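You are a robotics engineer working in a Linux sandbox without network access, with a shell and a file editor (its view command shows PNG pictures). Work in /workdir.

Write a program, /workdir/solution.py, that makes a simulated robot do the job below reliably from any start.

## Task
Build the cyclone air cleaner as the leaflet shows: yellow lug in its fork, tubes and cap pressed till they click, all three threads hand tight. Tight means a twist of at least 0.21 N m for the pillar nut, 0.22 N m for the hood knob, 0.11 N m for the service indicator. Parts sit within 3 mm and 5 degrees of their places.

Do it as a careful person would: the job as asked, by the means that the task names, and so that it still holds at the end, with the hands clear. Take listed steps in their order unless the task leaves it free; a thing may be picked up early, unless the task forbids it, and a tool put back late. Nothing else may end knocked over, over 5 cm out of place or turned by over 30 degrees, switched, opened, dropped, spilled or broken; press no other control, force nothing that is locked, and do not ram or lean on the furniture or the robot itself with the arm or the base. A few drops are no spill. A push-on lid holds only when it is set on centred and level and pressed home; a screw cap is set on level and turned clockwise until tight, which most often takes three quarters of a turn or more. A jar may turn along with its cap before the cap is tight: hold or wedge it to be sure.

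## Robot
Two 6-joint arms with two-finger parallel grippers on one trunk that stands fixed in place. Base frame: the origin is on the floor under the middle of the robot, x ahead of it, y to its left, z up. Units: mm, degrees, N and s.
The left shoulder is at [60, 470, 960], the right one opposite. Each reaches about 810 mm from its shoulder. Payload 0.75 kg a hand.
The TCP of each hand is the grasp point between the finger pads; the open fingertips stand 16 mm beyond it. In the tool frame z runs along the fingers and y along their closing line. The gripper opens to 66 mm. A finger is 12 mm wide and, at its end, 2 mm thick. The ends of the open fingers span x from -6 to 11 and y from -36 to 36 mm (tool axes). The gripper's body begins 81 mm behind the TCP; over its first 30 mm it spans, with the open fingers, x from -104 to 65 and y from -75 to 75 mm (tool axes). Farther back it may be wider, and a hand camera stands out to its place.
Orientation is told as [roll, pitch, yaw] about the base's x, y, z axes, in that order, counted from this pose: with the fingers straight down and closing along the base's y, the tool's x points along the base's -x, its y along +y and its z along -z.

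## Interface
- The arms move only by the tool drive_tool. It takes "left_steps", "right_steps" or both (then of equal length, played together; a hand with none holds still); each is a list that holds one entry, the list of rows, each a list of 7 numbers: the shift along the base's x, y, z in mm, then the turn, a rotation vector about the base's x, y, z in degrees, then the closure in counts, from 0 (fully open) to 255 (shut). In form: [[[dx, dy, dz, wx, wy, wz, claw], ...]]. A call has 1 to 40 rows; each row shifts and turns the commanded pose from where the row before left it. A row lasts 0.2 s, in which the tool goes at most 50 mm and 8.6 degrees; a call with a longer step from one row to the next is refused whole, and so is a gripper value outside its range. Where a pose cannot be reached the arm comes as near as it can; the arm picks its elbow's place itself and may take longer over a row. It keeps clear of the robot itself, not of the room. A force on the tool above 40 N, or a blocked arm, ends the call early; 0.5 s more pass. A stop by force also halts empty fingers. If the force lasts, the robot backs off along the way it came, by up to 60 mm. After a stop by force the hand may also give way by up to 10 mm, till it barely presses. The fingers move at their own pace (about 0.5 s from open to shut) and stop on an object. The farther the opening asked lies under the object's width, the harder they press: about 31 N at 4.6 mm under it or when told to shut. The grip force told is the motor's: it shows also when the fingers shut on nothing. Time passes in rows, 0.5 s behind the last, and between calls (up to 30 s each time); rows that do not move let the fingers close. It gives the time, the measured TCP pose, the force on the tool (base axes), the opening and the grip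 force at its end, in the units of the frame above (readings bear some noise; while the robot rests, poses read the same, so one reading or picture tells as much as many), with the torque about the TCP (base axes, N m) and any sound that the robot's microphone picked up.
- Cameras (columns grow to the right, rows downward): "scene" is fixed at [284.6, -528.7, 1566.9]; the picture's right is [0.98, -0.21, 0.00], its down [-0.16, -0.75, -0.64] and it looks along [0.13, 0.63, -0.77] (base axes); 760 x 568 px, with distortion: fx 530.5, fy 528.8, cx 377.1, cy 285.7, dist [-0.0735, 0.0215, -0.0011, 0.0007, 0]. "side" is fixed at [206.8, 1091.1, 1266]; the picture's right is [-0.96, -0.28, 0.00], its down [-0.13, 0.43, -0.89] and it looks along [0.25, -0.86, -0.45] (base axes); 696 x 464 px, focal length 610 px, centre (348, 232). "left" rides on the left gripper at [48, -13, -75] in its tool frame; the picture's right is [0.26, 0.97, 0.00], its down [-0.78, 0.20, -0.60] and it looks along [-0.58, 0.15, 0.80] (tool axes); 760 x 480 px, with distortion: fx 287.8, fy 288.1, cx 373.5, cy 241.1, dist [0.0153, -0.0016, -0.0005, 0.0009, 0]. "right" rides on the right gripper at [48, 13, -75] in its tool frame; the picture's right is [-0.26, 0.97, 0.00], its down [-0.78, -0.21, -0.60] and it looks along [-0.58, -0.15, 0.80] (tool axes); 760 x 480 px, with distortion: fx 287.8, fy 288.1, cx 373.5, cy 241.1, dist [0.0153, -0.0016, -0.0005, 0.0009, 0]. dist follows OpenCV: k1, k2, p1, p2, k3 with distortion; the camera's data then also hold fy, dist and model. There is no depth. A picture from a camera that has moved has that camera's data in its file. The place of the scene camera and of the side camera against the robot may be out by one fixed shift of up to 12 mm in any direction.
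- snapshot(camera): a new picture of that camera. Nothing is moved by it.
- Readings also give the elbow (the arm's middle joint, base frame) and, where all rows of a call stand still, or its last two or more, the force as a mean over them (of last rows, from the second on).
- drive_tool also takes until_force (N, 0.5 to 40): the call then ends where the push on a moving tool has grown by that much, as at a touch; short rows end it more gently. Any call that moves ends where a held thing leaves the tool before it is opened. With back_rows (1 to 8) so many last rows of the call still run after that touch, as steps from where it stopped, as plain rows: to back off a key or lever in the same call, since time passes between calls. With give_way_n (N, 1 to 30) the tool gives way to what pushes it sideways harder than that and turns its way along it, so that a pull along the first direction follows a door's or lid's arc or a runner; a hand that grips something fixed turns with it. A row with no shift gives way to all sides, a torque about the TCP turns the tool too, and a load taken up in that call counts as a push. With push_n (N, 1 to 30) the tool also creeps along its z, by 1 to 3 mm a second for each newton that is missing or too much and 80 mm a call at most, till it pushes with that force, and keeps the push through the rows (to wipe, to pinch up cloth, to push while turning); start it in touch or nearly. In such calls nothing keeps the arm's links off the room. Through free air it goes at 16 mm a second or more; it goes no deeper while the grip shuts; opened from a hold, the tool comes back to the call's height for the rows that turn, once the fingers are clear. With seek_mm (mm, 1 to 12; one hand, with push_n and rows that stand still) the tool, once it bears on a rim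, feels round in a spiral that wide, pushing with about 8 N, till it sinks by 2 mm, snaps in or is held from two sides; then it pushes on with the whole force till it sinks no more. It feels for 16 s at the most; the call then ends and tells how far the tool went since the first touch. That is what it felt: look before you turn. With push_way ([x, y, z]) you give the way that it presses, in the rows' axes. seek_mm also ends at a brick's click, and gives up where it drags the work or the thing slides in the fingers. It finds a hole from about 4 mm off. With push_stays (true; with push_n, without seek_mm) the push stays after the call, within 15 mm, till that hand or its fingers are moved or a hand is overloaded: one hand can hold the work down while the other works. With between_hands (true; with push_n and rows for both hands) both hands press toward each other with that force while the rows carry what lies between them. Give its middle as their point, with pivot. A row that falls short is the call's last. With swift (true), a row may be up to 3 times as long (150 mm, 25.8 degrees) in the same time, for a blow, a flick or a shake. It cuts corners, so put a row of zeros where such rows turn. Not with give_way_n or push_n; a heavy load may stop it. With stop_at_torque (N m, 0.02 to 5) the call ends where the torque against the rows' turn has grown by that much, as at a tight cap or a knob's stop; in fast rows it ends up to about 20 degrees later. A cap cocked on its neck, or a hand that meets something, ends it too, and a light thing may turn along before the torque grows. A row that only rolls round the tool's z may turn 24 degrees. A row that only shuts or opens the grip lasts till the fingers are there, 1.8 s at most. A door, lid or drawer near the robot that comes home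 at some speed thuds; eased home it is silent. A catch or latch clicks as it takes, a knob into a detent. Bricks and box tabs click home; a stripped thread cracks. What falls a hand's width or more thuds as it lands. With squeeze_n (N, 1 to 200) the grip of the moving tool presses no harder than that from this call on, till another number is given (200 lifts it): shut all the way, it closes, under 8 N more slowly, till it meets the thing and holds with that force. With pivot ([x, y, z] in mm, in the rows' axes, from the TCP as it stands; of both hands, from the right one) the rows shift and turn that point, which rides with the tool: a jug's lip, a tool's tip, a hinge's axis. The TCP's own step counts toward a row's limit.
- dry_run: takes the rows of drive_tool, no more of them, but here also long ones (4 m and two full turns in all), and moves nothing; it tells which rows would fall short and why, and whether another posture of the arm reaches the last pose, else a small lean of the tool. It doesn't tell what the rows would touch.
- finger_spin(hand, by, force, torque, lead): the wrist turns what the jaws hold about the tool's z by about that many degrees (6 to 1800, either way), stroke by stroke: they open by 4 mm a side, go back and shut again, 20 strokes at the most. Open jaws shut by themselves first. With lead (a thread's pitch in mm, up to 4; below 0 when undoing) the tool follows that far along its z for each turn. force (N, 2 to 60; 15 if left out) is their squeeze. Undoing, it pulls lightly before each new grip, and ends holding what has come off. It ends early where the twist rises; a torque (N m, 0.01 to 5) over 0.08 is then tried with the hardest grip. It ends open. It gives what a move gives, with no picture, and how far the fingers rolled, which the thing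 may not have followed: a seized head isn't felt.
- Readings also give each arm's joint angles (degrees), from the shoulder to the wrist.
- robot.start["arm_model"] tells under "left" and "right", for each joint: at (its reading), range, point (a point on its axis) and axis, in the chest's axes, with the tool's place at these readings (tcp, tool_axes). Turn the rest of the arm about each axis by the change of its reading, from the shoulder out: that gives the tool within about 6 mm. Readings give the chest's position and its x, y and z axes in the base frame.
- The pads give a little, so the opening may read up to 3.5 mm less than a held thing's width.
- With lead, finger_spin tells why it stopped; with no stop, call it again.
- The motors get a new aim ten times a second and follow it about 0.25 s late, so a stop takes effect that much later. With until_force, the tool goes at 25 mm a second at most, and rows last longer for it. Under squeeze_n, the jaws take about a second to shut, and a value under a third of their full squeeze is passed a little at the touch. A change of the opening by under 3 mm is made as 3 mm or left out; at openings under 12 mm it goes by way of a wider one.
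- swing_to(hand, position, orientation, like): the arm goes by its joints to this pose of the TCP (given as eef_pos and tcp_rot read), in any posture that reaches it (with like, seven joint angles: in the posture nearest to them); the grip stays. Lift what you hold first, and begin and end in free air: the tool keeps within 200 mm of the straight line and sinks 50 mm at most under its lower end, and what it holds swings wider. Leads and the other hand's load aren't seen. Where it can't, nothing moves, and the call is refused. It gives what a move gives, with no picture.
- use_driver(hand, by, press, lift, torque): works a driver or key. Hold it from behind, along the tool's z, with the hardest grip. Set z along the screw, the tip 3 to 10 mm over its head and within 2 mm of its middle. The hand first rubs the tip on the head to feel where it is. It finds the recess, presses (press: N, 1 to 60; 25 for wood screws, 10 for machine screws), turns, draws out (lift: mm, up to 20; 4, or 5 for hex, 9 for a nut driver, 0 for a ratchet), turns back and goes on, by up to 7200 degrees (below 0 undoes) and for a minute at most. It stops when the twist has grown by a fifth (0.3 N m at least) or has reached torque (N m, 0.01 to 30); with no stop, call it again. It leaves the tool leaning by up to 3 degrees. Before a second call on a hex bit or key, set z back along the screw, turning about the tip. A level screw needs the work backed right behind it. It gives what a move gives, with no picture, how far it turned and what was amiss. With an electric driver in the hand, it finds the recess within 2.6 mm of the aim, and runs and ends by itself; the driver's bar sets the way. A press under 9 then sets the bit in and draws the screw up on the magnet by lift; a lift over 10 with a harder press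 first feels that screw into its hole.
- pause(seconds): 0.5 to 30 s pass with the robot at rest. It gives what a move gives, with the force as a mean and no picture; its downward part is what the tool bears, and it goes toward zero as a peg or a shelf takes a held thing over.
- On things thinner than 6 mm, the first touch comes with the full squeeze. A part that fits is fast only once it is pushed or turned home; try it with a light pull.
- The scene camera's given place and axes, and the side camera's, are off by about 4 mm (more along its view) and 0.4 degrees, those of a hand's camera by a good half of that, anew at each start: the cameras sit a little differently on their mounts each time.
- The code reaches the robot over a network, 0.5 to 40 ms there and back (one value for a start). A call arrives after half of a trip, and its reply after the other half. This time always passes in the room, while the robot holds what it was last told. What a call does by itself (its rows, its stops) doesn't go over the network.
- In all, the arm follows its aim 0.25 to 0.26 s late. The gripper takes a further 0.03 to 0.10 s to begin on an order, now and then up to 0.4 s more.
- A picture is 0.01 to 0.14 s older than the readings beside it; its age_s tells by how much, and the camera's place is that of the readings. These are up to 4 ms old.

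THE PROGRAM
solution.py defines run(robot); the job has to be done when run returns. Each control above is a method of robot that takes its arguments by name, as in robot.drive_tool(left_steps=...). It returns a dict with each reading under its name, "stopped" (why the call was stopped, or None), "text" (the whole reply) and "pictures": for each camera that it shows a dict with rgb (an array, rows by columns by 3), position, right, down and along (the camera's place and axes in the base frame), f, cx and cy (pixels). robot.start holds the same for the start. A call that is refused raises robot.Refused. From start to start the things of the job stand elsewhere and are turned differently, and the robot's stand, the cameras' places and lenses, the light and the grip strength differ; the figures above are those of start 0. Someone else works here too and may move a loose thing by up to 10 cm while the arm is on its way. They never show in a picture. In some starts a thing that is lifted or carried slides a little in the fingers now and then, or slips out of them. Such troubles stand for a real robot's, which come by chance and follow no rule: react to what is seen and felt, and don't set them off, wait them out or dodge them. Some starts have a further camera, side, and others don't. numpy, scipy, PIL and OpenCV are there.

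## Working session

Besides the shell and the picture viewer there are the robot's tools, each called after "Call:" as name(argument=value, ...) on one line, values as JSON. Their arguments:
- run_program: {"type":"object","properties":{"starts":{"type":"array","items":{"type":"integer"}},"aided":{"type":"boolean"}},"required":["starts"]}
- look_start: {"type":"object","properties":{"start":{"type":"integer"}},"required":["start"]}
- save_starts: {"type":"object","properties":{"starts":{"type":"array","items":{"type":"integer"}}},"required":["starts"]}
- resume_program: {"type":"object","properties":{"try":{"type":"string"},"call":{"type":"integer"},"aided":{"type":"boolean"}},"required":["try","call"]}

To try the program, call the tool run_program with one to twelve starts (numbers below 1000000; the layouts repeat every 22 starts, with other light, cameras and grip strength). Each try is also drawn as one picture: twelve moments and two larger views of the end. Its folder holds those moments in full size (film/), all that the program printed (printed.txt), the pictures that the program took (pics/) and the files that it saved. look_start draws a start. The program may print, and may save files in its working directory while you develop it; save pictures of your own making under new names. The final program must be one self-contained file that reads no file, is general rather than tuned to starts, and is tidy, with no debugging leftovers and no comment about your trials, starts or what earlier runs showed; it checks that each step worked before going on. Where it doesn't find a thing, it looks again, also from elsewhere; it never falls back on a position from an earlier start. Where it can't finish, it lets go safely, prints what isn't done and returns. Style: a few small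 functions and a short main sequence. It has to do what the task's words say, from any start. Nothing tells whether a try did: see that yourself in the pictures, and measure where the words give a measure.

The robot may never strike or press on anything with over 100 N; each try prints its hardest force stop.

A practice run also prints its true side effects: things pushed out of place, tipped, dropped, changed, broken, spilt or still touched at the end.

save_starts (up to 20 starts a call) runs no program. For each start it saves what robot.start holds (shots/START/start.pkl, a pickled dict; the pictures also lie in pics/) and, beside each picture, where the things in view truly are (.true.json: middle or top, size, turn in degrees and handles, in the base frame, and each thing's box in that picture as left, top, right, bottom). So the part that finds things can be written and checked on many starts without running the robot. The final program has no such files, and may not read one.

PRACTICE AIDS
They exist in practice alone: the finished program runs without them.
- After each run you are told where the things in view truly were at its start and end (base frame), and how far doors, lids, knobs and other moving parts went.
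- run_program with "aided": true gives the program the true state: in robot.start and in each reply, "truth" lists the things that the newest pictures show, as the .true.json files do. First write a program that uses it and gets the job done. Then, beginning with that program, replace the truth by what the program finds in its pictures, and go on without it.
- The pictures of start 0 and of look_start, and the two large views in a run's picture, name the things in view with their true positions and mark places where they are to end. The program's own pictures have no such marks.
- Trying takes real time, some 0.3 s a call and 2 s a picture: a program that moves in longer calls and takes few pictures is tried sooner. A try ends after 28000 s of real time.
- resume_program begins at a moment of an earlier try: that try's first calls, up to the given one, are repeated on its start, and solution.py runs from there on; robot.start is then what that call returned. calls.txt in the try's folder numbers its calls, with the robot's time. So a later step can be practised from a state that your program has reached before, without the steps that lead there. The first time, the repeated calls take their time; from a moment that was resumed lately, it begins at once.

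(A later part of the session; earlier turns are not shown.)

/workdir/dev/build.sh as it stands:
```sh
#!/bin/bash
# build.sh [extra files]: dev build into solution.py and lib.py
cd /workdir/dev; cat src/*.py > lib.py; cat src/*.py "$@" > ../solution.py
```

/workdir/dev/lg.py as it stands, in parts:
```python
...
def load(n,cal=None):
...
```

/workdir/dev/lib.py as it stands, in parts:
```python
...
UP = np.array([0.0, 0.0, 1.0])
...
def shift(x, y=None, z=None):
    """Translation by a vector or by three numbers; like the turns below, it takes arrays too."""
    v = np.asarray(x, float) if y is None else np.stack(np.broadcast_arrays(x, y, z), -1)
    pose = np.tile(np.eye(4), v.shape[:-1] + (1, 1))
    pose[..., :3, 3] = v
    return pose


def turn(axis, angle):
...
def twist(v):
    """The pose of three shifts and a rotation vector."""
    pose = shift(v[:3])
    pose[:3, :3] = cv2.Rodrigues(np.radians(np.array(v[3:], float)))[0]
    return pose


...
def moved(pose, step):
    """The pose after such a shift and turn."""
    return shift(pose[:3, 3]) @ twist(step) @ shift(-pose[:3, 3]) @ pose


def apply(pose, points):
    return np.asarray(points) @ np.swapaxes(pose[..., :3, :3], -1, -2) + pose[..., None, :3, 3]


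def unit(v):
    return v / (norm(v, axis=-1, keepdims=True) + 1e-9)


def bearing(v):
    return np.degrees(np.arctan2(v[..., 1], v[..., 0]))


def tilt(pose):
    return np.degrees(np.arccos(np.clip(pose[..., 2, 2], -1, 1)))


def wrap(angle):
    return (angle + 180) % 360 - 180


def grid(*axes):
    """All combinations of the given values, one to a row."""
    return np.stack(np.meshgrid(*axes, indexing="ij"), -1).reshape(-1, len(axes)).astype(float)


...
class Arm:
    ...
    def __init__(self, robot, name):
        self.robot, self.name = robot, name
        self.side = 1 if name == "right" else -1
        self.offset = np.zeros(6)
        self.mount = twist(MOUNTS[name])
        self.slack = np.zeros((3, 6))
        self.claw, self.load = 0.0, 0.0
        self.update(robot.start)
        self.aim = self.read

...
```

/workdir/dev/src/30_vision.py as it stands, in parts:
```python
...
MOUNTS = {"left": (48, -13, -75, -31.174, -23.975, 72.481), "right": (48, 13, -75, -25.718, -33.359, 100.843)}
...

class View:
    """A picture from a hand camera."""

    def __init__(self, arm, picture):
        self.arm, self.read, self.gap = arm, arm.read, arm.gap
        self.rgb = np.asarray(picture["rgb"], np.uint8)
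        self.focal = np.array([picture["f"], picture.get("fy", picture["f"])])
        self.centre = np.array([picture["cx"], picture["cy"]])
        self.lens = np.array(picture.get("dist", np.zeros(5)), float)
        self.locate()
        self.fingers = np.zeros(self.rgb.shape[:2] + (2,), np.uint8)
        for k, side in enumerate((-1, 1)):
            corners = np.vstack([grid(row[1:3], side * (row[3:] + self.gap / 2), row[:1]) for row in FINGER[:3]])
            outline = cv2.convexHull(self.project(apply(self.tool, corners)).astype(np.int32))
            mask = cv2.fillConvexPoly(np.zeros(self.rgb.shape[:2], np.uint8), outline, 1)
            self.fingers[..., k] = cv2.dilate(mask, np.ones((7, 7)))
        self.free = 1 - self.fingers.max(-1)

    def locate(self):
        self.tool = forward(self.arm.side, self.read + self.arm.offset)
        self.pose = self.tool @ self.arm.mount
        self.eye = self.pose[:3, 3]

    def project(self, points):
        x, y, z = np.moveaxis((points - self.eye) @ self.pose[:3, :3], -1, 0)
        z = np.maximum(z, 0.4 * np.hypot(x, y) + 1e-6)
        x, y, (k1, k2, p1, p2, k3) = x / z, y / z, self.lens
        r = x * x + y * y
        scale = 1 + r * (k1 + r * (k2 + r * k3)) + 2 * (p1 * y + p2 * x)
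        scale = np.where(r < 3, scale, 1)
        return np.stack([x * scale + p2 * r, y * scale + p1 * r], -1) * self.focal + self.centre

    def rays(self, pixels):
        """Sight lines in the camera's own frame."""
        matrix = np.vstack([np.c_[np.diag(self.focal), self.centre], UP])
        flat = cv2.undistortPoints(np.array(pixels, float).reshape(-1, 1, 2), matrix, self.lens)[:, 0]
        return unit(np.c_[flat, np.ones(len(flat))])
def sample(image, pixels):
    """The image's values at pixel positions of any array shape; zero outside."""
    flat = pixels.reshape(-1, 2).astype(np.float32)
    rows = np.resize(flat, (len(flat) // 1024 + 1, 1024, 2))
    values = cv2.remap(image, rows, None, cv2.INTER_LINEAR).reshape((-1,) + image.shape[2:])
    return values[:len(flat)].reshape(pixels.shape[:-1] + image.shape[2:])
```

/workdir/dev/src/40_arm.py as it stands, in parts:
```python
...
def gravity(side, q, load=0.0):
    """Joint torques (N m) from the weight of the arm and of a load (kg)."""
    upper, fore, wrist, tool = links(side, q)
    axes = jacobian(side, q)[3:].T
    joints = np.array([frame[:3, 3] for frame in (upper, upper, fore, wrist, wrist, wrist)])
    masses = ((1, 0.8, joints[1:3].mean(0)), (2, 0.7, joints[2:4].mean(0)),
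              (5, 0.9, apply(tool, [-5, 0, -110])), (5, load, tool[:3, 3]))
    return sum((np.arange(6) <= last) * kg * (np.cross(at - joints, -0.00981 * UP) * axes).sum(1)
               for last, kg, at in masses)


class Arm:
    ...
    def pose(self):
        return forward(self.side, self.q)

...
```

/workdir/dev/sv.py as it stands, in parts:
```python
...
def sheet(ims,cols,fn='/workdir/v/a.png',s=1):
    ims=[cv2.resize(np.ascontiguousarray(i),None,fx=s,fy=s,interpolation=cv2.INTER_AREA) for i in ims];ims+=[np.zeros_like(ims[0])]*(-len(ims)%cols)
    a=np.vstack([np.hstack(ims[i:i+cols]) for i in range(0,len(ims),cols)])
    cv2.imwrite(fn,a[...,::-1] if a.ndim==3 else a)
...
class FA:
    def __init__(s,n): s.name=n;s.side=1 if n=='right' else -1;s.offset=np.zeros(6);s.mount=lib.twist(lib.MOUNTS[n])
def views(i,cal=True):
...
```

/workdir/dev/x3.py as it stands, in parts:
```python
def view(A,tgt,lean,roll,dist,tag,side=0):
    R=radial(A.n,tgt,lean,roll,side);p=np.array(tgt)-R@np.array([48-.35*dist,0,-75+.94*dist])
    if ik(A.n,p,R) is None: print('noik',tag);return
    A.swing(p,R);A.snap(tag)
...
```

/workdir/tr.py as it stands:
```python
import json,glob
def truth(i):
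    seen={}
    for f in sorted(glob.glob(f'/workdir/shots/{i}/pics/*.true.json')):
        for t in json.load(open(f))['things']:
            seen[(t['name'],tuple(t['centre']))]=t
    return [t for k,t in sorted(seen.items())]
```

```bash
cd /workdir/dev; cat > src/20_shapes.py <<'E'


# ---------------------------------------------------------------- shapes of the parts

GREEN, PALE, DARK, RED, YELLOW, BLUE, BEIGE, GREY, ANY = range(9)


def drum(colour, low, high, radius, top=None, bore=0, at=(0, 0), half=(999, 999)):
    """A solid on a part's z axis: a cylinder or cone, which may be bored through or cut to a box."""
    top = top or radius
    return (*at, (low + high) / 2, *half, (high - low) / 2, (radius + top) / 2, (top - radius) / (high - low), bore, colour)


def block(colour, low, high, half, at=(0, 0), corner=0):
    return drum(colour, low, high, norm(half) - corner, at=at, half=half)


def hole(height, radius, at):
    return drum(ANY, height - 2, height + 0.05, radius, at=at)


TUBE_HOLES = apply(turn("z", np.arange(0, 360, 60)), [[46, 0, 0]])[:, 0, :2]
SHAPES = {name: np.array(solids, float) for name, solids in {
    "canister": [drum(DARK, 3, 83, 70, bore=66), drum(GREY, 3, 8, 66), drum(GREY, 8, 16, 18), drum(GREY, 16, 108, 4),
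                 drum(YELLOW, 3, 45.5, 11, bore=5, at=(-112, 0)), drum(DARK, 3, 59, 21, bore=17, at=(111, 0)),
                 block(GREY, 0, 3, (140, 75), corner=5), *(block(YELLOW, 70, 85, (3, 4), (x, -77)) for x in (-10, 10))],
    "rack": [block(PALE, 0, 17, (150, 64))],
    "hood": [drum(RED, 0, 18, 82, 62), drum(RED, 18, 36, 18, bore=4.5)],
    "head": [drum(DARK, 0, 48, 70), drum(DARK, 48, 92, 13, bore=4.5), block(YELLOW, 0, 14, (6, 5), (0, -75)),
             *(hole(48, 11, at) for at in TUBE_HOLES)],
    "main element": [drum(ANY, 0, 63, 52), drum(BEIGE, 63, 66, 52), drum(BEIGE, 66, 84, 17, bore=4.5)],
    "safety element": [drum(GREY, 0, 55, 26), drum(BLUE, 55, 58, 26, bore=4.5)],
    "cap": [drum(BLUE, 0, 15, 24.5)],
    "indicator": [drum(YELLOW, 0, 8, 4.5), drum(DARK, 8, 19, 14), drum(YELLOW, 19, 33, 12.5), drum(RED, 33, 38, 12.5),
                  drum(DARK, 38, 45, 14), drum(RED, 45, 47, 6)],
    "nut": [drum(YELLOW, 0, 22, 15, bore=4), drum(GREY, 22, 107, 3.7)],
    "washer": [drum(RED, 0, 5, 15, bore=4.5)],
    "knob": [drum(DARK, 0, 19, 18), drum(DARK, 19, 22, 18, 15)],
    "tube": [drum(PALE, 0, 12, 10.5, bore=8), drum(PALE, 12, 46, 12.7, bore=10)],
}.items()}


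def outside(solids, offsets):
    """How far points, given from each solid's middle, lie outside these solids."""
    half, (radius, slope, bore) = solids[:, 3:6], solids[:, 6:9].T
    beyond, r = abs(offsets) - half, np.hypot(offsets[..., 0], offsets[..., 1])
    wall = (r - radius - slope * offsets[..., 2]) / np.hypot(1, slope)
    return np.maximum.reduce([wall, np.where(bore > 0, bore - r, wall), *np.moveaxis(beyond, -1, 0)])


@dataclass(eq=False)
class Part:
    kind: str
    pose: np.ndarray
    quality: float = 0.0

    @property
    def solids(self):
        return SHAPES[self.kind]

    @property
    def height(self):
        return (self.solids[:, 2] + self.solids[:, 5]).max()

    @property
    def radius(self):
        return (norm(self.solids[:, :2], axis=1) + self.solids[:, 6] + abs(self.solids[:, 7]) * self.solids[:, 5]).max()

    @property
    def size(self):
        return np.hypot(self.radius, self.height / 2)

    @property
    def middle(self):
        return self.pose[:3, 3] + self.pose[:3, 2] * self.height / 2

    def distance(self, points):
        local = (points - self.pose[:3, 3]) @ self.pose[:3, :3]
        return outside(self.solids, local[..., None, :] - self.solids[:, :3]).min(-1)

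    def cast(self, eyes, rays):
        """How far each ray goes before it hits the part, and the colour there."""
        start = ((eyes - self.pose[:3, 3]) @ self.pose[:3, :3])[:, None] - self.solids[:, :3]
        way = (rays @ self.pose[:3, :3])[:, None] + 1e-7
        half, (radius, slope, bore, colour) = self.solids[:, 3:6], self.solids[:, 6:].T
        hits = [((-np.sign(way) * half - start) / way).max(-1)]
        for r, growth, sign in ((radius + slope * start[..., 2], slope * way[..., 2], -1), (bore, 0, 1)):
            a = (way[..., :2] ** 2).sum(-1) - growth ** 2
            b = (way * start)[..., :2].sum(-1) - r * growth
            c = (start[..., :2] ** 2).sum(-1) - r ** 2
            hits.append((sign * np.sqrt(np.maximum(b * b - a * c, 0)) - b) / a)
        hits = np.array(hits)
        hits = np.where((outside(self.solids, start + hits[..., None] * way) < 0.01) & (hits > 0), hits, np.inf).min(0)
        return hits.min(1), colour[hits.argmin(1)]

    def outline(self, eye):
        """Points on the rims and flanks of the part as seen from the eye, and the outline's direction at each."""
        points, tangents = [], []
        eye = apply(inv(self.pose), eye)[0]
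        pitch = 2 + self.size / 20
        for x, y, z, hx, hy, hz, radius, slope, bore, _ in self.solids:
            for r, dz in {(radius - slope * hz, -hz), (radius + slope * hz, hz), (bore, -hz), (bore, hz)}:
                if r > 0:
                    angle = np.linspace(0.1, 0.1 + 2 * np.pi, int(6 * r / pitch) + 9)
                    rim = np.c_[np.clip(r * np.cos(angle), -hx, hx), np.clip(r * np.sin(angle), -hy, hy), 0 * angle]
                    points.append(rim[1:] + [x, y, z + dz])
                    tangents.append(np.roll(rim[1:], -1, 0) - rim[:-1])
            sine = (radius + slope * (eye[2] - z)) / np.hypot(eye[0] - x, eye[1] - y)
            if abs(sine) < 1 and radius < hx and hz > 1.2:
                for angle in np.arctan2(eye[1] - y, eye[0] - x) + np.arccos(sine) * np.array([-1, 1]):
                    out = np.array([np.cos(angle), np.sin(angle), 0])
                    along = np.linspace(-hz, hz, int(2 * hz / pitch) + 3)[1:-1, None]
                    points.append([x, y, z] + radius * out + along * (UP + slope * out))
                    tangents.append(0 * along + UP + slope * out)
        return apply(self.pose, np.vstack(points)), np.vstack(tangents) @ self.pose[:3, :3].T


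def cast(parts, eyes, rays):
    """Distance to the first part on each ray and its colour; the bench's colour where there is none."""
    eyes, rays = np.broadcast_arrays(eyes, rays)
    depth, colour = np.full(len(rays), np.inf), np.full(len(rays), GREEN)
    for part in parts:
        k = np.flatnonzero(norm(np.cross(part.middle - eyes, rays), axis=1) < part.size)
        if len(k):
            far, shade = part.cast(eyes[k], rays[k])
            colour[k] = np.where(far < depth[k], shade, colour[k])
            depth[k] = np.minimum(far, depth[k])
    return depth, colour
E
sed -i 's/(5, 0.9, apply(tool, \[-5, 0, -110\]))/(5, 0.9, apply(tool, [-5, 0, -110])[0])/' src/40_arm.py
./build.sh e1.py
cat >> sv.py <<'E'
def zoom(v,c,half,n=380,draw=None):
    c=np.array(c,float);z=lib.unit(c-v.eye);x=lib.unit(np.cross(z,[0,0,1]));y=np.cross(z,x);d=np.linalg.norm(c-v.eye)
    u=(np.arange(n)-n/2)*2*half/n;P=c+u[None,:,None]*x+u[:,None,None]*y
    im=cv2.remap(v.rgb,v.project(P).astype(np.float32),None,cv2.INTER_CUBIC)
    for pts,col in (draw or []):
        r=pts-v.eye;r=r*(d/(r@z))[:,None]
        for a,b in zip(r@x,r@y): cv2.circle(im,(int((a*n/2/half+n/2)*16),int((b*n/2/half+n/2)*16)),16,col,-1,cv2.LINE_AA,4)
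    return im
def vis(part,v,others=()):
    p,t=part.outline(v.eye);d=np.linalg.norm(p-v.eye,axis=1)
    return p[lib.cast([part,*others],v.eye,lib.unit(p-v.eye))[0]>d-1.5]
def old():
    import c0
    A={n:FA(n) for n in('left','right')};V=[]
    for n,a in A.items(): c=np.array(c0.CAL0[n]);a.offset=c[:6];a.mount=lib.moved(a.mount,c[6:])
    for r in pickle.load(open('/workdir/runs/005_start0/log.pkl','rb')):
        a=A[r['cam']];a.read=r['q'];a.gap=r['state'][r['cam']+'_finger_gap'];V.append(lib.View(a,r['pictures'][r['cam']]))
    return list(A.values()),V
NAMES={'cleaner canister':'canister','cyclone head':'head','hood knob':'knob','pillar nut':'nut','rain hood':'hood','sealing washer':'washer','service indicator':'indicator','swirl tube':'tube','transit cap':'cap'}
def tru(i): return [dict(t,kind=NAMES.get(t['name'],t['name']),c=np.array(t['centre'])) for t in truth(i)]
E
python - <<'E'
from sv import *
A,V=old();T=tru(0);s=np.array([0,2,-2.5]);g=lambda k,n=0:[t for t in T if t['kind']==k][n]['c']+s
ims=[zoom(V[0],g('tube',3),36),zoom(V[0],g('tube',5),36),zoom(V[1],g('tube',0),36),zoom(V[2],g('tube',3),36),
 zoom(V[19],g('indicator'),36),zoom(V[20],g('indicator'),36),zoom(V[21],g('indicator'),36),zoom(V[22],g('indicator'),36),
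 zoom(V[31],g('nut'),65),zoom(V[32],g('nut'),65),zoom(V[33],g('nut'),65),zoom(V[34],g('nut'),65)]
sheet(ims,4)
E
```

```text
(no output)
```

View /workdir/v/a.png

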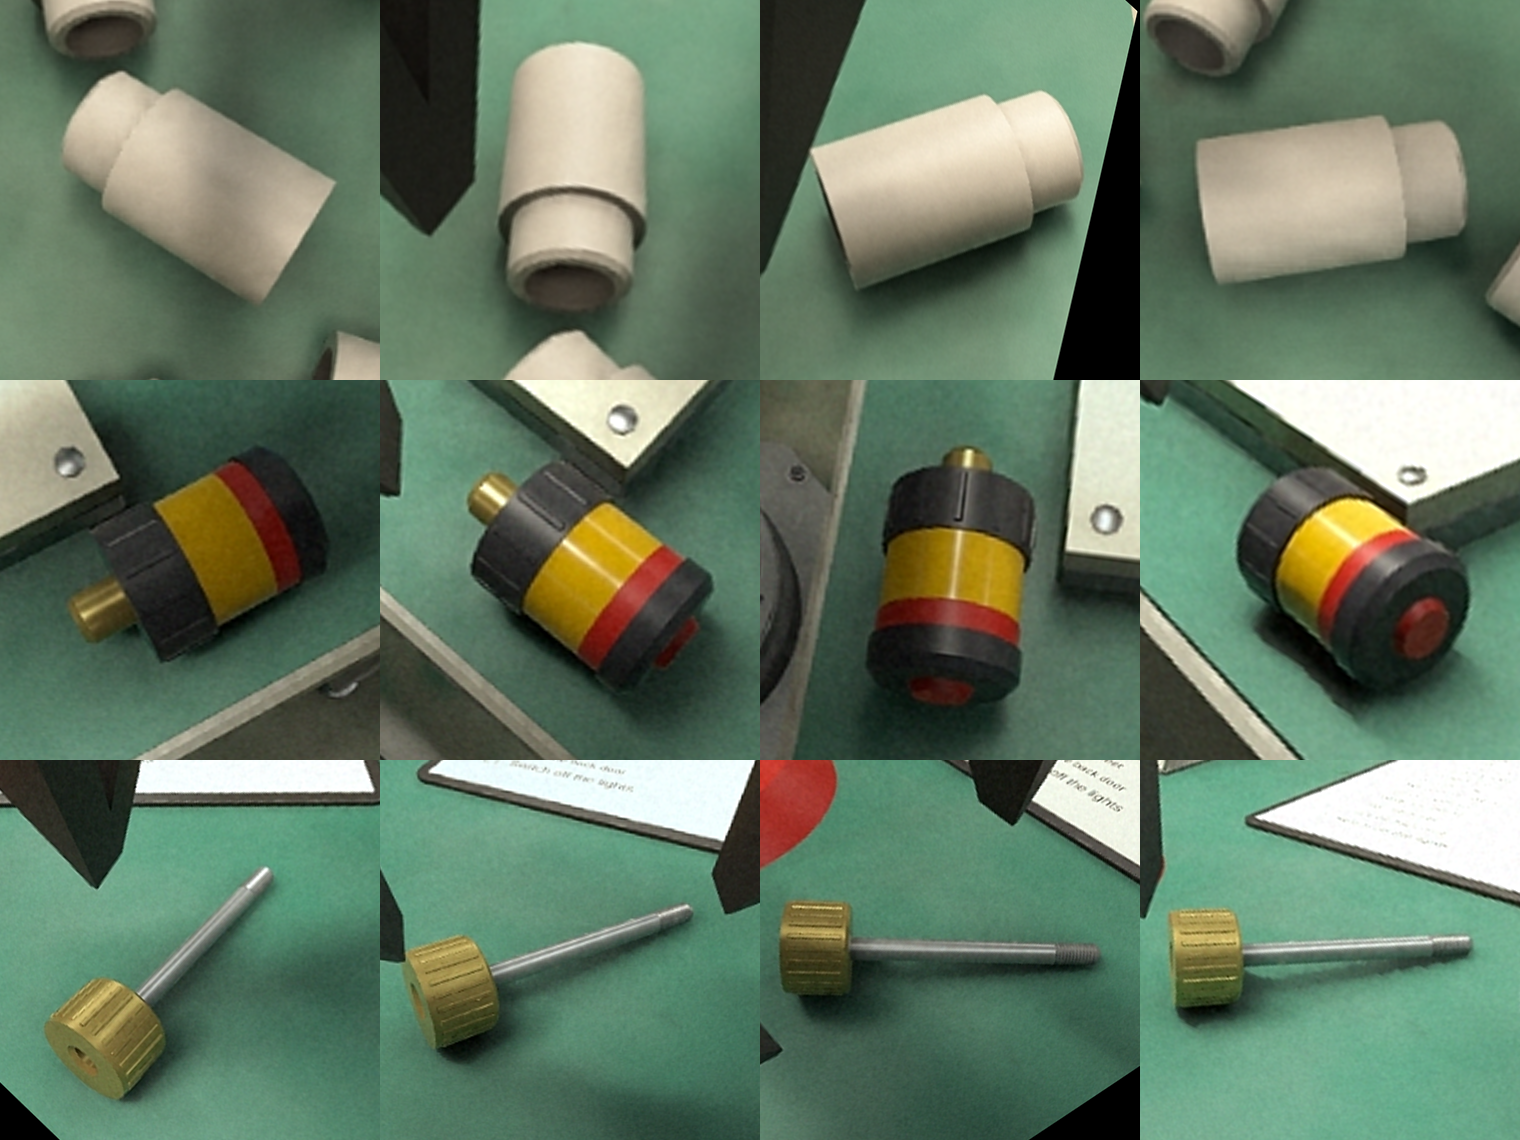

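```bash
cd /workdir/dev; python - <<'E'
from sv import *
for i in range(0,22):
    A,V,lev=views(i);o=[]
    for k in(0,10):
        m=[]
        for v in V[k:k+10]:
            c=v.rgb[::4,::4][v.free[::4,::4]>0].astype(float);g=(c[:,1]>1.15*c[:,0])&(c[:,1]>1.03*c[:,2])&(c[:,1]>70)
            m.append(np.median(c[g],0))
        m=np.array(m);r=m[:,[0,2]]/m[:,1:2];o.append('G %3d..%3d r/g %.2f±%.2f b/g %.2f±%.2f'%(m[:,1].min(),m[:,1].max(),r[:,0].mean(),r[:,0].std(),r[:,1].mean(),r[:,1].std()))
    print(i,' | '.join(o))
E
```

```text
0 G 137..164 r/g 0.70±0.01 b/g 0.78±0.01 | G 146..171 r/g 0.65±0.01 b/g 0.82±0.01
1 G 158..227 r/g 0.67±0.02 b/g 0.85±0.00 | G 159..224 r/g 0.65±0.02 b/g 0.85±0.01
2 G 151..171 r/g 0.69±0.01 b/g 0.83±0.00 | G 149..199 r/g 0.68±0.01 b/g 0.85±0.01
3 G 165..222 r/g 0.68±0.02 b/g 0.88±0.01 | G 136..187 r/g 0.66±0.02 b/g 0.89±0.01
4 G 151..181 r/g 0.69±0.02 b/g 0.79±0.01 | G 136..168 r/g 0.71±0.01 b/g 0.77±0.01
5 G 158..175 r/g 0.66±0.01 b/g 0.80±0.01 | G 160..186 r/g 0.67±0.01 b/g 0.78±0.00
6 G 140..169 r/g 0.62±0.01 b/g 0.87±0.01 | G 154..203 r/g 0.63±0.01 b/g 0.86±0.01
7 G 159..181 r/g 0.71±0.02 b/g 0.78±0.01 | G 156..191 r/g 0.66±0.01 b/g 0.82±0.01
8 G 148..179 r/g 0.70±0.01 b/g 0.79±0.01 | G 144..179 r/g 0.65±0.01 b/g 0.81±0.01
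9 G 161..177 r/g 0.72±0.01 b/g 0.80±0.00 | G 143..188 r/g 0.73±0.02 b/g 0.80±0.01
10 G 155..190 r/g 0.65±0.01 b/g 0.86±0.01 | G 121..165 r/g 0.70±0.02 b/g 0.82±0.01
11 G 171..203 r/g 0.69±0.01 b/g 0.76±0.00 | G 119..158 r/g 0.71±0.02 b/g 0.81±0.01
12 G 185..206 r/g 0.67±0.01 b/g 0.84±0.00 | G 124..171 r/g 0.60±0.01 b/g 0.88±0.01
13 G 149..207 r/g 0.70±0.02 b/g 0.82±0.00 | G 129..169 r/g 0.65±0.02 b/g 0.87±0.01
14 G 150..178 r/g 0.69±0.01 b/g 0.83±0.01 | G 208..254 r/g 0.74±0.01 b/g 0.78±0.01
15 G 161..185 r/g 0.64±0.01 b/g 0.87±0.01 | G 145..176 r/g 0.69±0.01 b/g 0.83±0.01
16 G 153..188 r/g 0.74±0.01 b/g 0.80±0.00 | G 155..194 r/g 0.70±0.02 b/g 0.81±0.01
17 G 160..203 r/g 0.63±0.01 b/g 0.90±0.00 | G 121..162 r/g 0.66±0.02 b/g 0.87±0.01
18 G 157..179 r/g 0.65±0.01 b/g 0.85±0.01 | G 149..195 r/g 0.68±0.01 b/g 0.81±0.01
19 G 147..190 r/g 0.71±0.01 b/g 0.81±0.00 | G 132..183 r/g 0.68±0.02 b/g 0.85±0.01
20 G 136..164 r/g 0.70±0.01 b/g 0.79±0.01 | G 146..184 r/g 0.73±0.02 b/g 0.78±0.01
21 G 150..186 r/g 0.70±0.01 b/g 0.84±0.01 | G 149..179 r/g 0.69±0.01 b/g 0.83±0.01
```

```bash
cd /workdir/dev; python - <<'E'
s=open('src/30_vision.py').read()
s=s.replace('''class View:
    """A picture from a hand camera."""
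''','''def ramp(value, zero, one):
    return np.clip((value - zero) / (one - zero), 0, 1)


def colour_table():
    """For every white-balanced colour, in steps of four, how well it passes for each of the parts' colours."""
    steps = np.arange(2, 256, 4)
    hue, vivid, bright = cv2.cvtColor(grid(steps, steps, steps)[None].astype(np.float32), cv2.COLOR_RGB2HSV)[0].T
    vivid = vivid * bright / (bright + 12)

    def near(centre, width):
        return ramp(abs(wrap(hue - centre)), width + 8, width - 4)

    green = near(150, 26) * ramp(vivid, 0.12, 0.22) * ramp(bright, 25, 60)
    grey = ramp(vivid, 0.36, 0.22) * (1 - green)
    return np.stack([green, grey * ramp(bright, 60, 120), ramp(vivid, 0.45, 0.3) * (1 - green) * ramp(bright, 150, 95),
                     near(4, 16) * ramp(vivid, 0.28, 0.42), near(50, 20) * ramp(vivid, 0.28, 0.42),
                     near(215, 16) * ramp(vivid, 0.28, 0.42), near(46, 16) * ramp(vivid, 0.1, 0.2) * ramp(bright, 60, 100),
                     grey, 0.7 * (1 - green)], -1).reshape(64, 64, 64, -1).astype(np.float32)


COLOURS = colour_table()


class View:
    """A picture from a hand camera, white-balanced on the bench's green."""
''')
s=s.replace('''        self.free = 1 - self.fingers.max(-1)
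''','''        self.free = 1 - self.fingers.max(-1)
        seen = self.rgb[::4, ::4][self.free[::4, ::4] > 0]
        bench = seen[(seen[:, 1] > 1.15 * seen[:, 0]) & (seen[:, 1] > 1.03 * seen[:, 2]) & (seen[:, 1] > 80)]
        if len(bench) > 1500:
            arm.gain = [109, 165, 140] / np.median(bench, 0)
        self.gain, self.smooth = arm.gain, cv2.GaussianBlur(self.rgb, (0, 0), 0.7)

    def colours(self, rgb):
        white = ramp(rgb.min(-1, keepdims=True).astype(np.float32), 215, 245)
        index = np.minimum(rgb * (white + (1 - white) * self.gain.astype(np.float32)), 255).astype(np.uint8) >> 2
        return COLOURS[index[..., 0], index[..., 1], index[..., 2]]

    def shows(self, points):
        """Which points are in the picture and not behind a finger."""
        pixels = self.project(points)
        sideways = ((points - self.tool[:3, 3]) @ self.tool[:3, 1])[..., None] * [-1, 1]
        behind = np.maximum(sideways, self.arm.mount[1, 3] * np.array([-1, 1]) - 8) > self.gap / 2 + 2
        hidden = (behind & (sample(self.fingers, pixels) > 0)).any(-1)
        return ((pixels > 6) & (pixels < np.array(self.rgb.shape[1::-1]) - 7)).all(-1) & ~hidden
''')
s+='''

def edges(view, part, others, reach):
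    """Look for the part's outline up to `reach` mm from where it is expected.

    Gives the visible outline points, their normals in pixels per mm, the pixels to the best edge along each normal,
    how convincing that edge is, and how convincing it could be.
    """
    points, tangents = part.outline(view.eye)
    keep = view.shows(points)
    points, tangents = points[keep], tangents[keep]
    far, rays = norm(points - view.eye, axis=1), unit(points - view.eye)
    keep = cast([part, *others], view.eye, rays)[0] > far - 1.5
    points, normals = points[keep], unit(np.cross(rays, tangents))[keep]
    pixels = view.project(points)
    across = view.project(points + normals) - pixels
    scale = norm(across, axis=1, keepdims=True)
    a, b = (cast([part, *others], view.eye, unit(points + side * normals / scale - view.eye))[1] for side in (-1.5, 1.5))
    span = int(np.clip(reach * view.focal[0] / norm(part.middle - view.eye), 2, 24))
    steps = np.arange(-span - 2, span + 3)
    rgb = sample(view.smooth, pixels[:, None] + steps[:, None] * (across / scale)[:, None]).astype(np.float32)
    slope = norm(rgb[:, 2:] - rgb[:, :-2], axis=-1)
    before, here, after = slope[:, :-2], slope[:, 1:-1], slope[:, 2:]
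    n, like = np.arange(len(points)), view.colours(rgb)
    like_a, like_b = like[n, :, a], like[n, :, b]
    neutral = np.isin(a, (PALE, DARK, GREY, ANY)) & np.isin(b, (PALE, DARK, GREY, ANY))
    plain = (a == b) | neutral
    change = (like_a - like_b)[:, :-4] - (like_a - like_b)[:, 4:]
    own = np.where((a != GREEN)[:, None], like_a[:, :-4], like_b[:, 4:])
    fitting = np.where(plain[:, None], 0.1 + 0.4 * np.maximum(like_a[:, :-4], like_b[:, 4:]),
                       0.1 + 0.3 * own + 0.6 * np.clip(change / 1.6, 0, 1) * (0.3 + 0.7 * own))
    merit = fitting * here ** 2 / (here ** 2 + 200) * ((here >= before) & (here > after))
    best = (merit * np.exp(-0.5 * (steps[2:-2] / span) ** 2)).argmax(1)
    offset = best - span + ((after - before) / (2 * np.maximum(2 * here - before - after, 1e-3)))[n, best].clip(-1, 1)
    return points, normals * scale, offset, merit[n, best], np.where(plain, 0.5, 1)


def leverage(points, normals, centre):
    """Pixels by which outline points move for a shift and a turn about the centre."""
    return np.c_[normals, np.radians(np.cross(points - centre, normals))]


def solve(slopes, offsets, weights, stiffness, drift, soft):
    """Robust least-squares step, held back by a prior of this stiffness from which the unknowns have drifted."""
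    step = np.zeros(slopes.shape[1])
    for scale in soft * np.array([4, 2, 1.4, 1, 1, 1]):
        pull = slopes.T * weights / (1 + ((offsets - slopes @ step) / scale) ** 2) ** 2
        step = np.linalg.solve(pull @ slopes + stiffness, pull @ offsets - stiffness @ drift)
    return step


def fit(guess, views, others=(), spread=(30, 30, 1, 1, 1, 30), axes=np.eye(3), reaches=(8, 5, 3, 1.5, 1)):
    """Move a part till its outline lies on the pictures' edges; `spread` tells how far off it may be in these axes."""
    part = Part(guess.kind, guess.pose)
    frame = np.kron(np.eye(2), axes)
    stiffness, drift = frame / np.square(spread) @ frame.T, np.zeros(6)
    for reach in reaches:
        points, normals, offsets, merit, best = map(np.concatenate, zip(*(edges(v, part, others, reach) for v in views)))
        if len(points) < 12:
            return Part(guess.kind, guess.pose)
        slopes = leverage(points, normals, part.middle)
        soft = np.maximum(0.4 * reach * norm(normals, axis=1), 1.2)
        step = solve(slopes, offsets, merit, stiffness, drift, soft)
        part.pose, drift = shift(part.middle) @ twist(step) @ shift(-part.middle) @ part.pose, drift + step
        part.quality = (merit * np.exp(-((offsets - slopes @ step) / soft) ** 2)).sum() / (best.sum() + 10)
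    return part
'''
open('src/30_vision.py','w').write(s)
s=open('src/40_arm.py').read()
s=s.replace("        self.mount = twist(MOUNTS[name])\n","        self.mount, self.gain = twist(MOUNTS[name]), np.ones(3)\n")
open('src/40_arm.py','w').write(s)
s=open('sv.py').read()
s=s.replace("s.offset=np.zeros(6);","s.offset=np.zeros(6);s.gain=np.ones(3);")
s+='''
from lib import Part,shift,turn,fit,norm,tilt,bearing,unit,apply,inv
def mk(kind,c,yaw=0,tl=0):
    p=Part(kind,np.eye(4));p.pose=shift(c)@turn('z',yaw)@turn('y',tl)@shift(0,{'head':5,'canister':3}.get(kind,0),-p.height/2);return p
def show(p,v,others=(),half=None,n=380): return zoom(v,p.middle,half or p.size*1.25,n,[(vis(p,v,others),(255,0,255))])
'''
open('sv.py','w').write(s)
E
./build.sh e1.py; cat > t1.py <<'E'
from sv import *
import time
A,V=old();T=tru(0);s=np.array([0,2,-2.5]);ims=[];out=[]
for k,n,vs in(('tube',3,range(0,3)),('tube',5,range(0,3)),('tube',0,range(0,3)),('indicator',0,range(19,23)),('nut',0,range(31,35)),('washer',0,range(23,27)),('knob',0,range(27,31)),('cap',0,range(19,31)),('hood',0,range(35,39)),('safety element',0,range(3,7)),('main element',0,range(3,7)),('head',0,range(7,11)),('canister',0,range(11,19))):
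    t=[t for t in T if t['kind']==k][n];vv=[V[i] for i in vs];t0=time.time()
    c=[fit(mk(k,t['c']+s,y,t['tilt']),vv,spread=(20,20,20,10,10,20)) for y in(range(0,360,30) if t['tilt'] else [t['yaw']])]
    p=max(c,key=lambda p:p.quality);out.append((k,p.pose,list(vs)))
    print(k,'q %.2f'%p.quality,p.middle-t['c'],'tilt %.1f yaw %.1f'%(tilt(p.pose),bearing(p.pose[:3,0])),np.array([x.quality for x in c]),'%.2fs'%((time.time()-t0)/len(c)))
    ims.append(show(p,vv[1]))
pickle.dump(out,open('/tmp/old.pkl','wb'))
sheet(ims[1:],4)
E
export OMP_NUM_THREADS=1 OPENBLAS_NUM_THREADS=1; python t1.py
```

```text
Traceback (most recent call last):
  File "/workdir/dev/t1.py", line 6, in <module>
    c=[fit(mk(k,t['c']+s,y,t['tilt']),vv,spread=(20,20,20,10,10,20)) for y in(range(0,360,30) if t['tilt'] else [t['yaw']])]
       ~~~^^^^^^^^^^^^^^^^^^^^^^^^^^^^^^^^^^^^^^^^^^^^^^^^^^^^^^^^^^
  File "/workdir/dev/lib.py", line 422, in fit
    step = solve(slopes, offsets, merit, stiffness, drift, soft)
  File "/workdir/dev/lib.py", line 405, in solve
    for scale in soft * np.array([4, 2, 1.4, 1, 1, 1]):
                 ~~~~~^~~~~~~~~~~~~~~~~~~~~~~~~~~~~~~~
ValueError: operands could not be broadcast together with shapes (348,) (6,) 
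```

View /workdir/v/a.png

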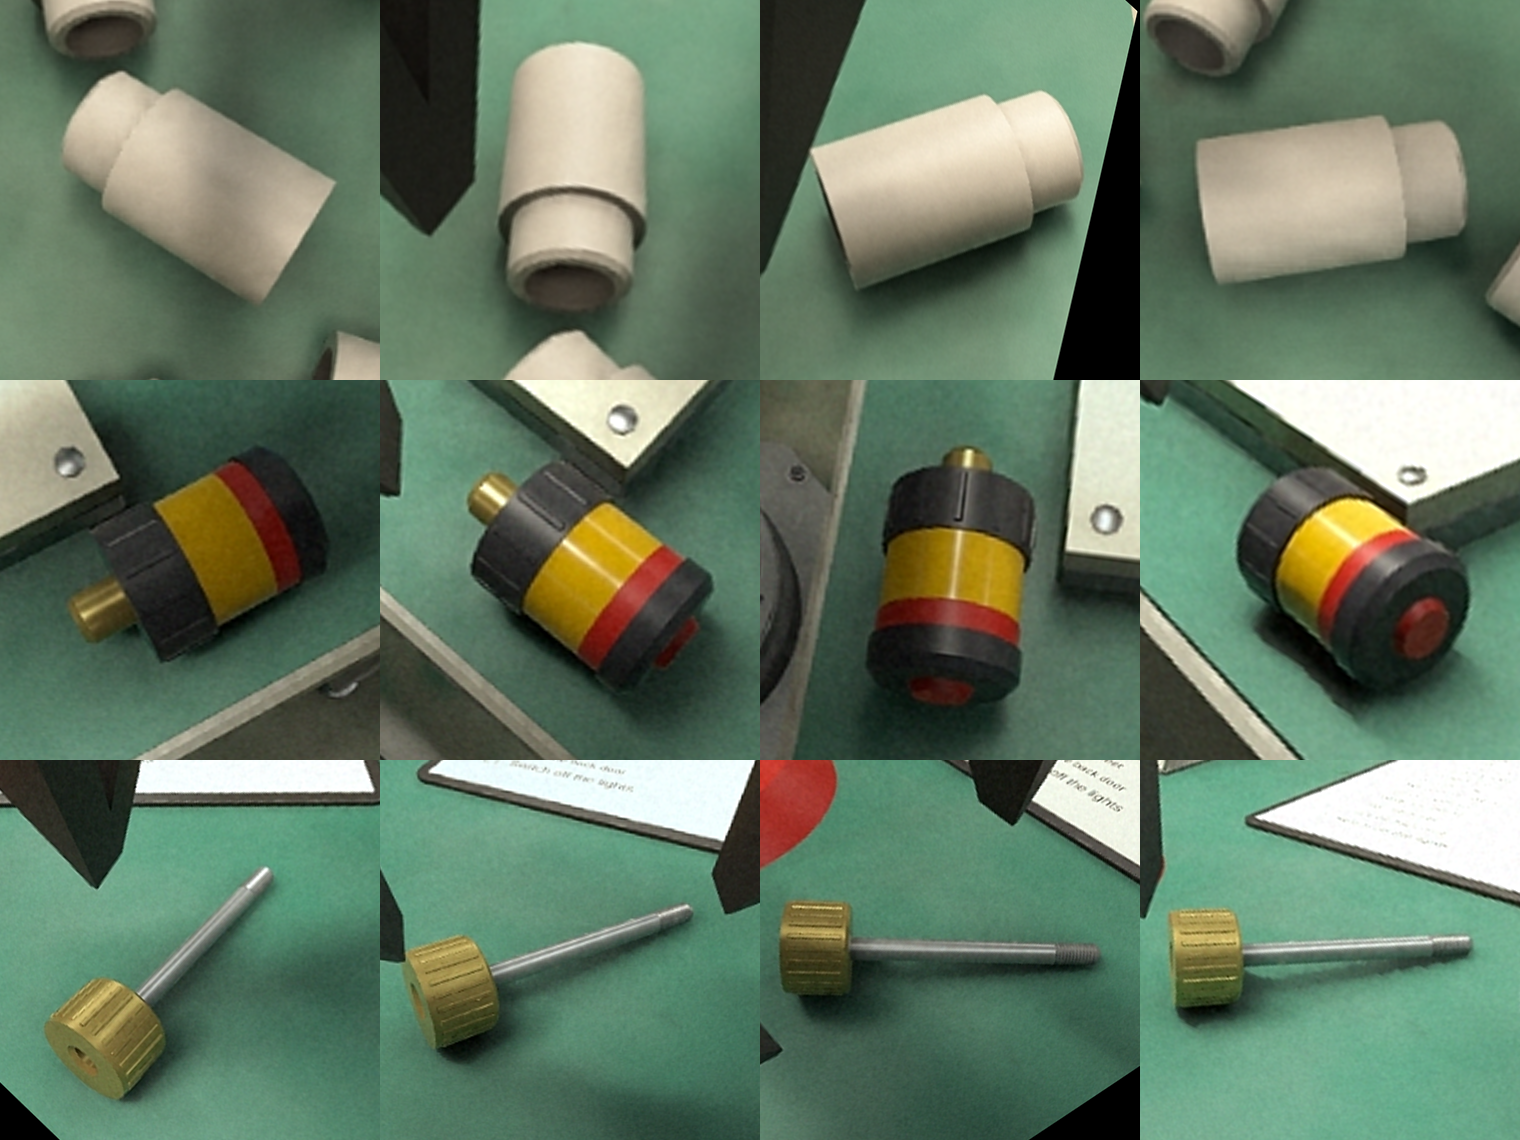

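```bash
cd /workdir/dev; sed -i 's/for scale in soft \* np.array(\[4, 2, 1.4, 1, 1, 1\]):/for scale in (4, 2, 1.4, 1, 1, 1):/; s|((offsets - slopes @ step) / scale) \*\* 2) \*\* 2|((offsets - slopes @ step) / (scale * soft)) ** 2) ** 2|' src/30_vision.py; ./build.sh e1.py; export OMP_NUM_THREADS=1 OPENBLAS_NUM_THREADS=1; python t1.py
```

```text
tube q 0.43 [-0.88  0.37 -0.25] tilt 87.0 yaw 169.8 [0.22 0.09 0.08 0.08 0.29 0.42 0.43 0.06 0.07 0.07 0.2  0.27] 0.05s
tube q 0.52 [-0.44  0.58 -0.38] tilt 89.7 yaw -68.5 [0.18 0.08 0.1  0.33 0.31 0.11 0.12 0.1  0.08 0.51 0.52 0.15] 0.04s
tube q 0.44 [ 0.35 -1.05 -2.1 ] tilt 91.4 yaw -159.8 [0.44 0.44 0.1  0.07 0.08 0.11 0.22 0.24 0.1  0.07 0.06 0.07] 0.04s
indicator q 0.37 [ 0.92  0.16 -0.68] tilt 90.6 yaw 172.9 [0.07 0.08 0.09 0.12 0.09 0.06 0.06 0.08 0.37 0.36 0.36 0.08] 0.10s
nut q 0.32 [ 0.03  1.7  -2.68] tilt 98.2 yaw 143.3 [0.04 0.01 0.03 0.08 0.16 0.08 0.02 0.01 0.01 0.06 0.29 0.32] 0.05s
washer q 0.51 [ 0.6   1.74 -2.14] tilt 17.6 yaw -11.1 [0.51 0.5  0.51 0.5  0.48 0.49 0.49 0.49 0.49 0.5  0.51 0.5 ] 0.04s
knob q 0.54 [ 1.01  2.22 -1.65] tilt 0.8 yaw 6.0 [0.54] 0.06s
cap q 0.54 [ 0.88  1.83 -1.59] tilt 3.2 yaw 86.0 [0.54] 0.10s
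hood q 0.75 [ 0.97  2.11 -2.79] tilt 0.6 yaw -87.0 [0.75] 0.07s
safety element q 0.44 [ 1.02  0.83 -3.42] tilt 3.1 yaw -169.0 [0.44] 0.06s
main element q 0.41 [-0.74  1.64 -2.31] tilt 0.4 yaw 91.0 [0.41] 0.07s
head q 0.54 [ 4.31  1.55 -3.2 ] tilt 0.4 yaw -96.4 [0.54] 0.13s
canister q 0.50 [-2.85  3.41 -1.69] tilt 0.4 yaw 57.0 [0.5] 0.35s
```

View /workdir/v/a.png

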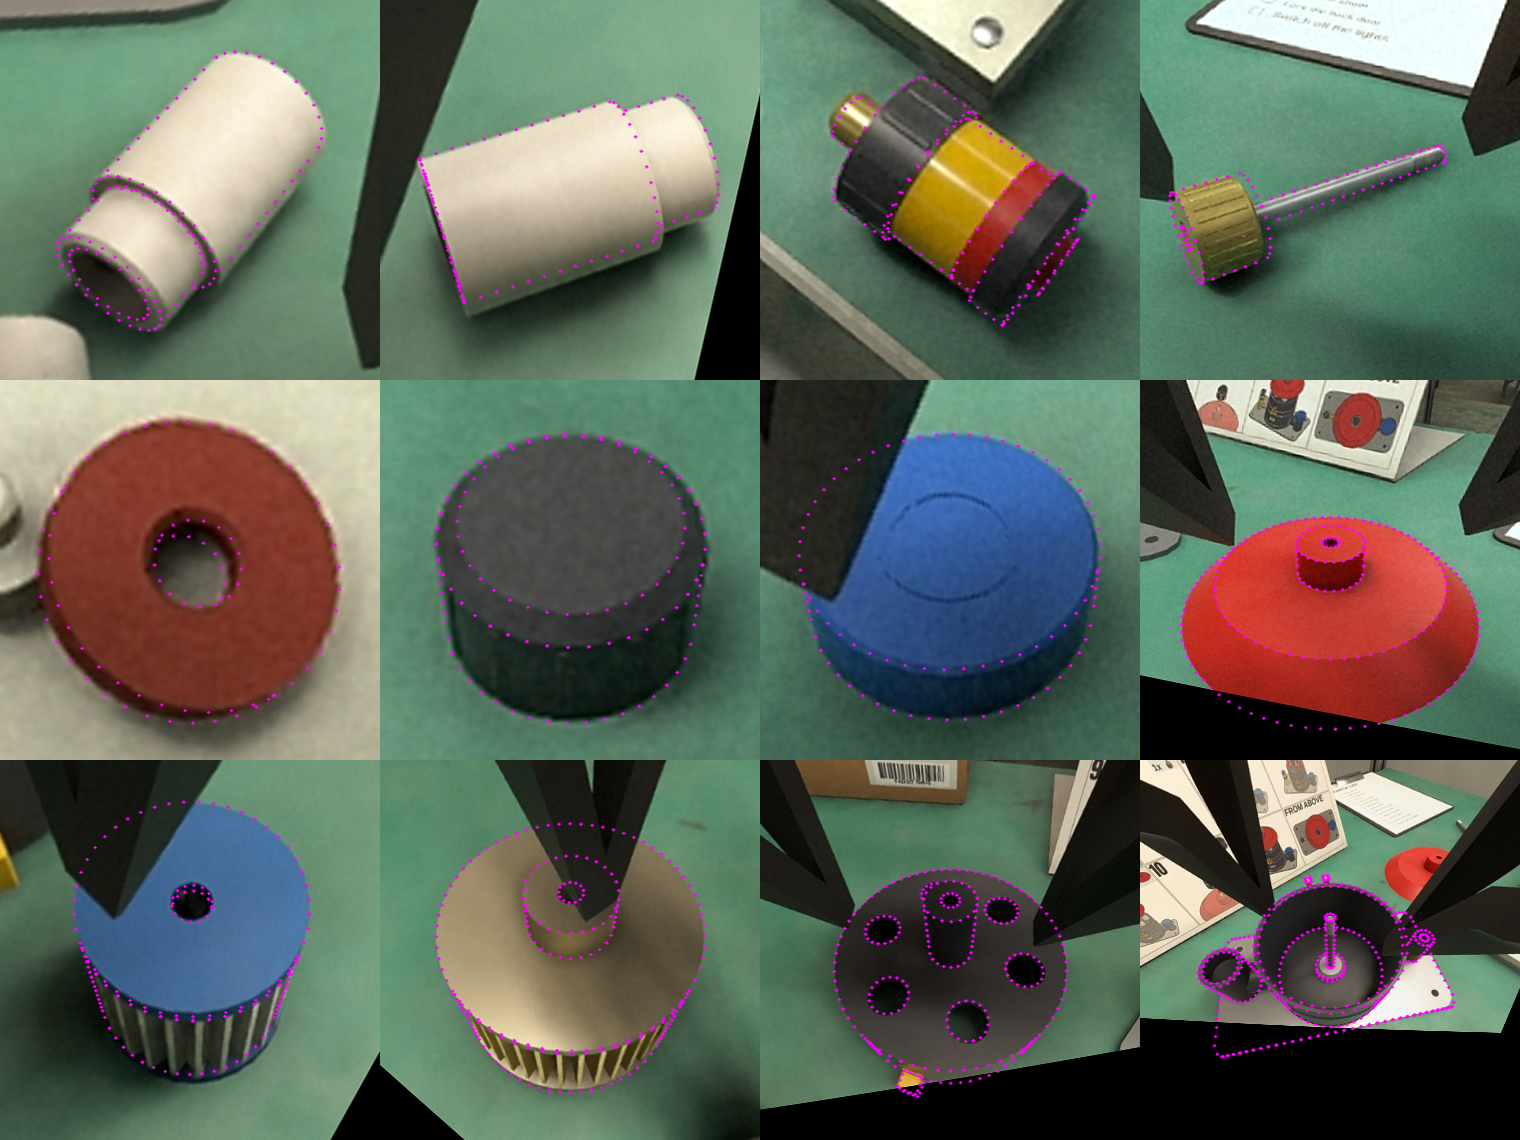

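```bash
cd /workdir/dev; cat > dims.py <<'E'
from sv import *
from lib import *
def opt(kind,f,x,items,steps=(1,.5,.25),spread=(20,20,20,10,10,20)):
    x=np.array(x,float)
    def ev(x):
        SHAPES[kind]=np.array(f(*x),float);r=[fit(p,vv,spread=spread,reaches=(1.5,1,1)) for p,vv in items]
        return np.mean([p.quality for p in r]),r
    b,r=ev(x);b0=b
    for st in steps:
        for rep in range(3):
            ch=0
            for k in range(len(x)):
                for sg in(1,-1):
                    y=x.copy();y[k]+=sg*st;q,r2=ev(y)
                    if q>b+.001: b,x=q,y;items=[(p,vv) for p,(_,vv) in zip(r2,items)];ch=1;break
            if not ch: break
    print(kind,'%.2f->%.2f'%(b0,b),dict(zip(f.__code__.co_varnames,x.round(2).tolist())),[(p.pose[:3,3].round(1).tolist(),round(float(tilt(p.pose)),1)) for p,_ in items][:3])
if __name__=='__main__':
    A,V=old();O=pickle.load(open('/tmp/old.pkl','rb'))
    it=lambda k:[(Part(k,p),[V[i] for i in vs]) for kk,p,vs in O if kk==k]
    opt('tube',lambda r,R,h,b,B,c:[drum(PALE,0,c,r-c,r,bore=b),drum(PALE,c,h,r,bore=b),drum(PALE,h,46,R,bore=B)],[11,13.5,12,8,11.5,1.3],it('tube'))
    opt('indicator',lambda s,a,R,b,r,c,d,t,e,u,w:[drum(YELLOW,0,a,s),drum(DARK,a,b,R),drum(YELLOW,b,c,r),drum(RED,c,d,r),drum(DARK,d,e-2,t),drum(DARK,e-2,e,t,t-2),drum(RED,e,w,u)],[4.5,9,14,21,12.5,34,38.5,13,45,5,47.1],it('indicator'))
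    opt('nut',lambda R,h,r,b,k,t:[drum(YELLOW,0,h,R,bore=b),drum(GREY,h,k,r),drum(GREY,k,107,t)],[15,20,3.5,4.5,95,3.2],it('nut'))
    opt('washer',lambda R,h,b:[drum(RED,0,h,R,bore=b)],[15,5,4.5],it('washer'))
    opt('knob',lambda R,h,r:[drum(DARK,0,h,R),drum(DARK,h,22,R,r)],[18,19.1,15],it('knob'))
    opt('cap',lambda R,h:[drum(BLUE,0,h,R)],[24.5,15],it('cap'))
    opt('safety element',lambda R,h,b,r,H:[drum(BLUE,0,h,R),drum(GREY,h,H-h,r),drum(BLUE,H-h,H,R,bore=b)],[26,3.1,4.5,25,58],it('safety element'))
    opt('main element',lambda R,h,b,r,H,u:[drum(BEIGE,0,h,R),drum(ANY,h,H-h,r),drum(BEIGE,H-h,H,R),drum(BEIGE,H,84,u,bore=b)],[52,3.1,4.5,51,66,17],it('main element'))
    opt('head',lambda r,l0,l1,hx,ro,b:[drum(DARK,0,48,70),drum(DARK,48,92,13,bore=b),block(YELLOW,l0,l1,(hx,ro),(0,-70-ro)),*(hole(48,r,at) for at in TUBE_HOLES)],[11,0,14,6,5,4.5],it('head'))
E
export OMP_NUM_THREADS=1 OPENBLAS_NUM_THREADS=1; time python dims.py
python - <<'E'
from sv import *
A,V=old();O=pickle.load(open('/tmp/old.pkl','rb'));P={k:p for k,p,_ in O};C=P['canister'];H=P['head']
A2,S,_=views(0);V=V[:39]+S
def best(c,n):
    c=np.array(c);ok=[v for v in V if v.shows(c+lib.grid([-15,15],[-15,15],[-15,15])).all() and lib.sample(v.free,v.project(c[None]))[0]];ok.sort(key=lambda v:norm(v.eye-c));return ok[:n]
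ims=[]
for T,c,h,n in((C,[-105,0,30],45,3),(C,[105,0,35],50,3),(C,[0,-76,75],25,3),(H,[0,-75,8],25,2),(np.eye(4),[383,-150,760],30,2),(np.eye(4),[415,-80,757],170,2)):
    c=apply(T,c)[0];ims+=[zoom(v,c,h,304) for v in best(c,n)]
sheet(ims,5)
E
```

```text
tube 0.58->0.59 {'r': 11.0, 'R': 13.5, 'h': 12.25, 'b': 8.25, 'B': 10.5, 'c': 1.3} [([414.4, 276.2, 751.7], 89.6), ([414.6, 258.6, 751.5], 89.8), ([324.5, 205.8, 751.0], 91.6)]
indicator 0.41->0.50 {'s': 4.5, 'a': 9.0, 'R': 13.0, 'b': 21.25, 'r': 12.75, 'c': 34.25, 'd': 39.0, 't': 13.5, 'e': 46.0, 'u': 4.75, 'w': 48.1} [([330.1, -169.4, 753.9], 89.4)]
nut 0.38->0.43 {'R': 15.0, 'h': 19.25, 'r': 3.5, 'b': 3.25, 'k': 96.5, 't': 2.45} [([582.0, -141.6, 755.6], 97.4)]
washer 0.51->0.52 {'R': 15.0, 'h': 4.75, 'b': 4.75} [([394.2, -115.6, 760.8], 17.2)]
knob 0.54->0.54 {'R': 18.0, 'h': 18.6, 'r': 15.0} [([505.8, -248.7, 738.7], 0.8)]
cap 0.54->0.60 {'R': 24.25, 'h': 14.5} [([397.8, -255.2, 738.1], 0.5)]
safety element 0.40->0.52 {'R': 26.0, 'h': 5.6, 'b': 4.5, 'r': 25.5, 'H': 58.0} [([514.3, 508.2, 737.6], 0.5)]
main element 0.40->0.44 {'R': 52.0, 'h': 7.35, 'b': 4.5, 'r': 50.75, 'H': 66.0, 'u': 17.0} [([485.9, 631.5, 737.7], 0.4)]
head 0.54->0.55 {'r': 11.0, 'l0': 1.0, 'l1': 17.0, 'hx': 6.0, 'ro': 5.0, 'b': 4.5} [([651.0, 533.5, 736.8], 0.4)]
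real	0m36.481s
user	0m35.565s
sys	0m0.283s
```

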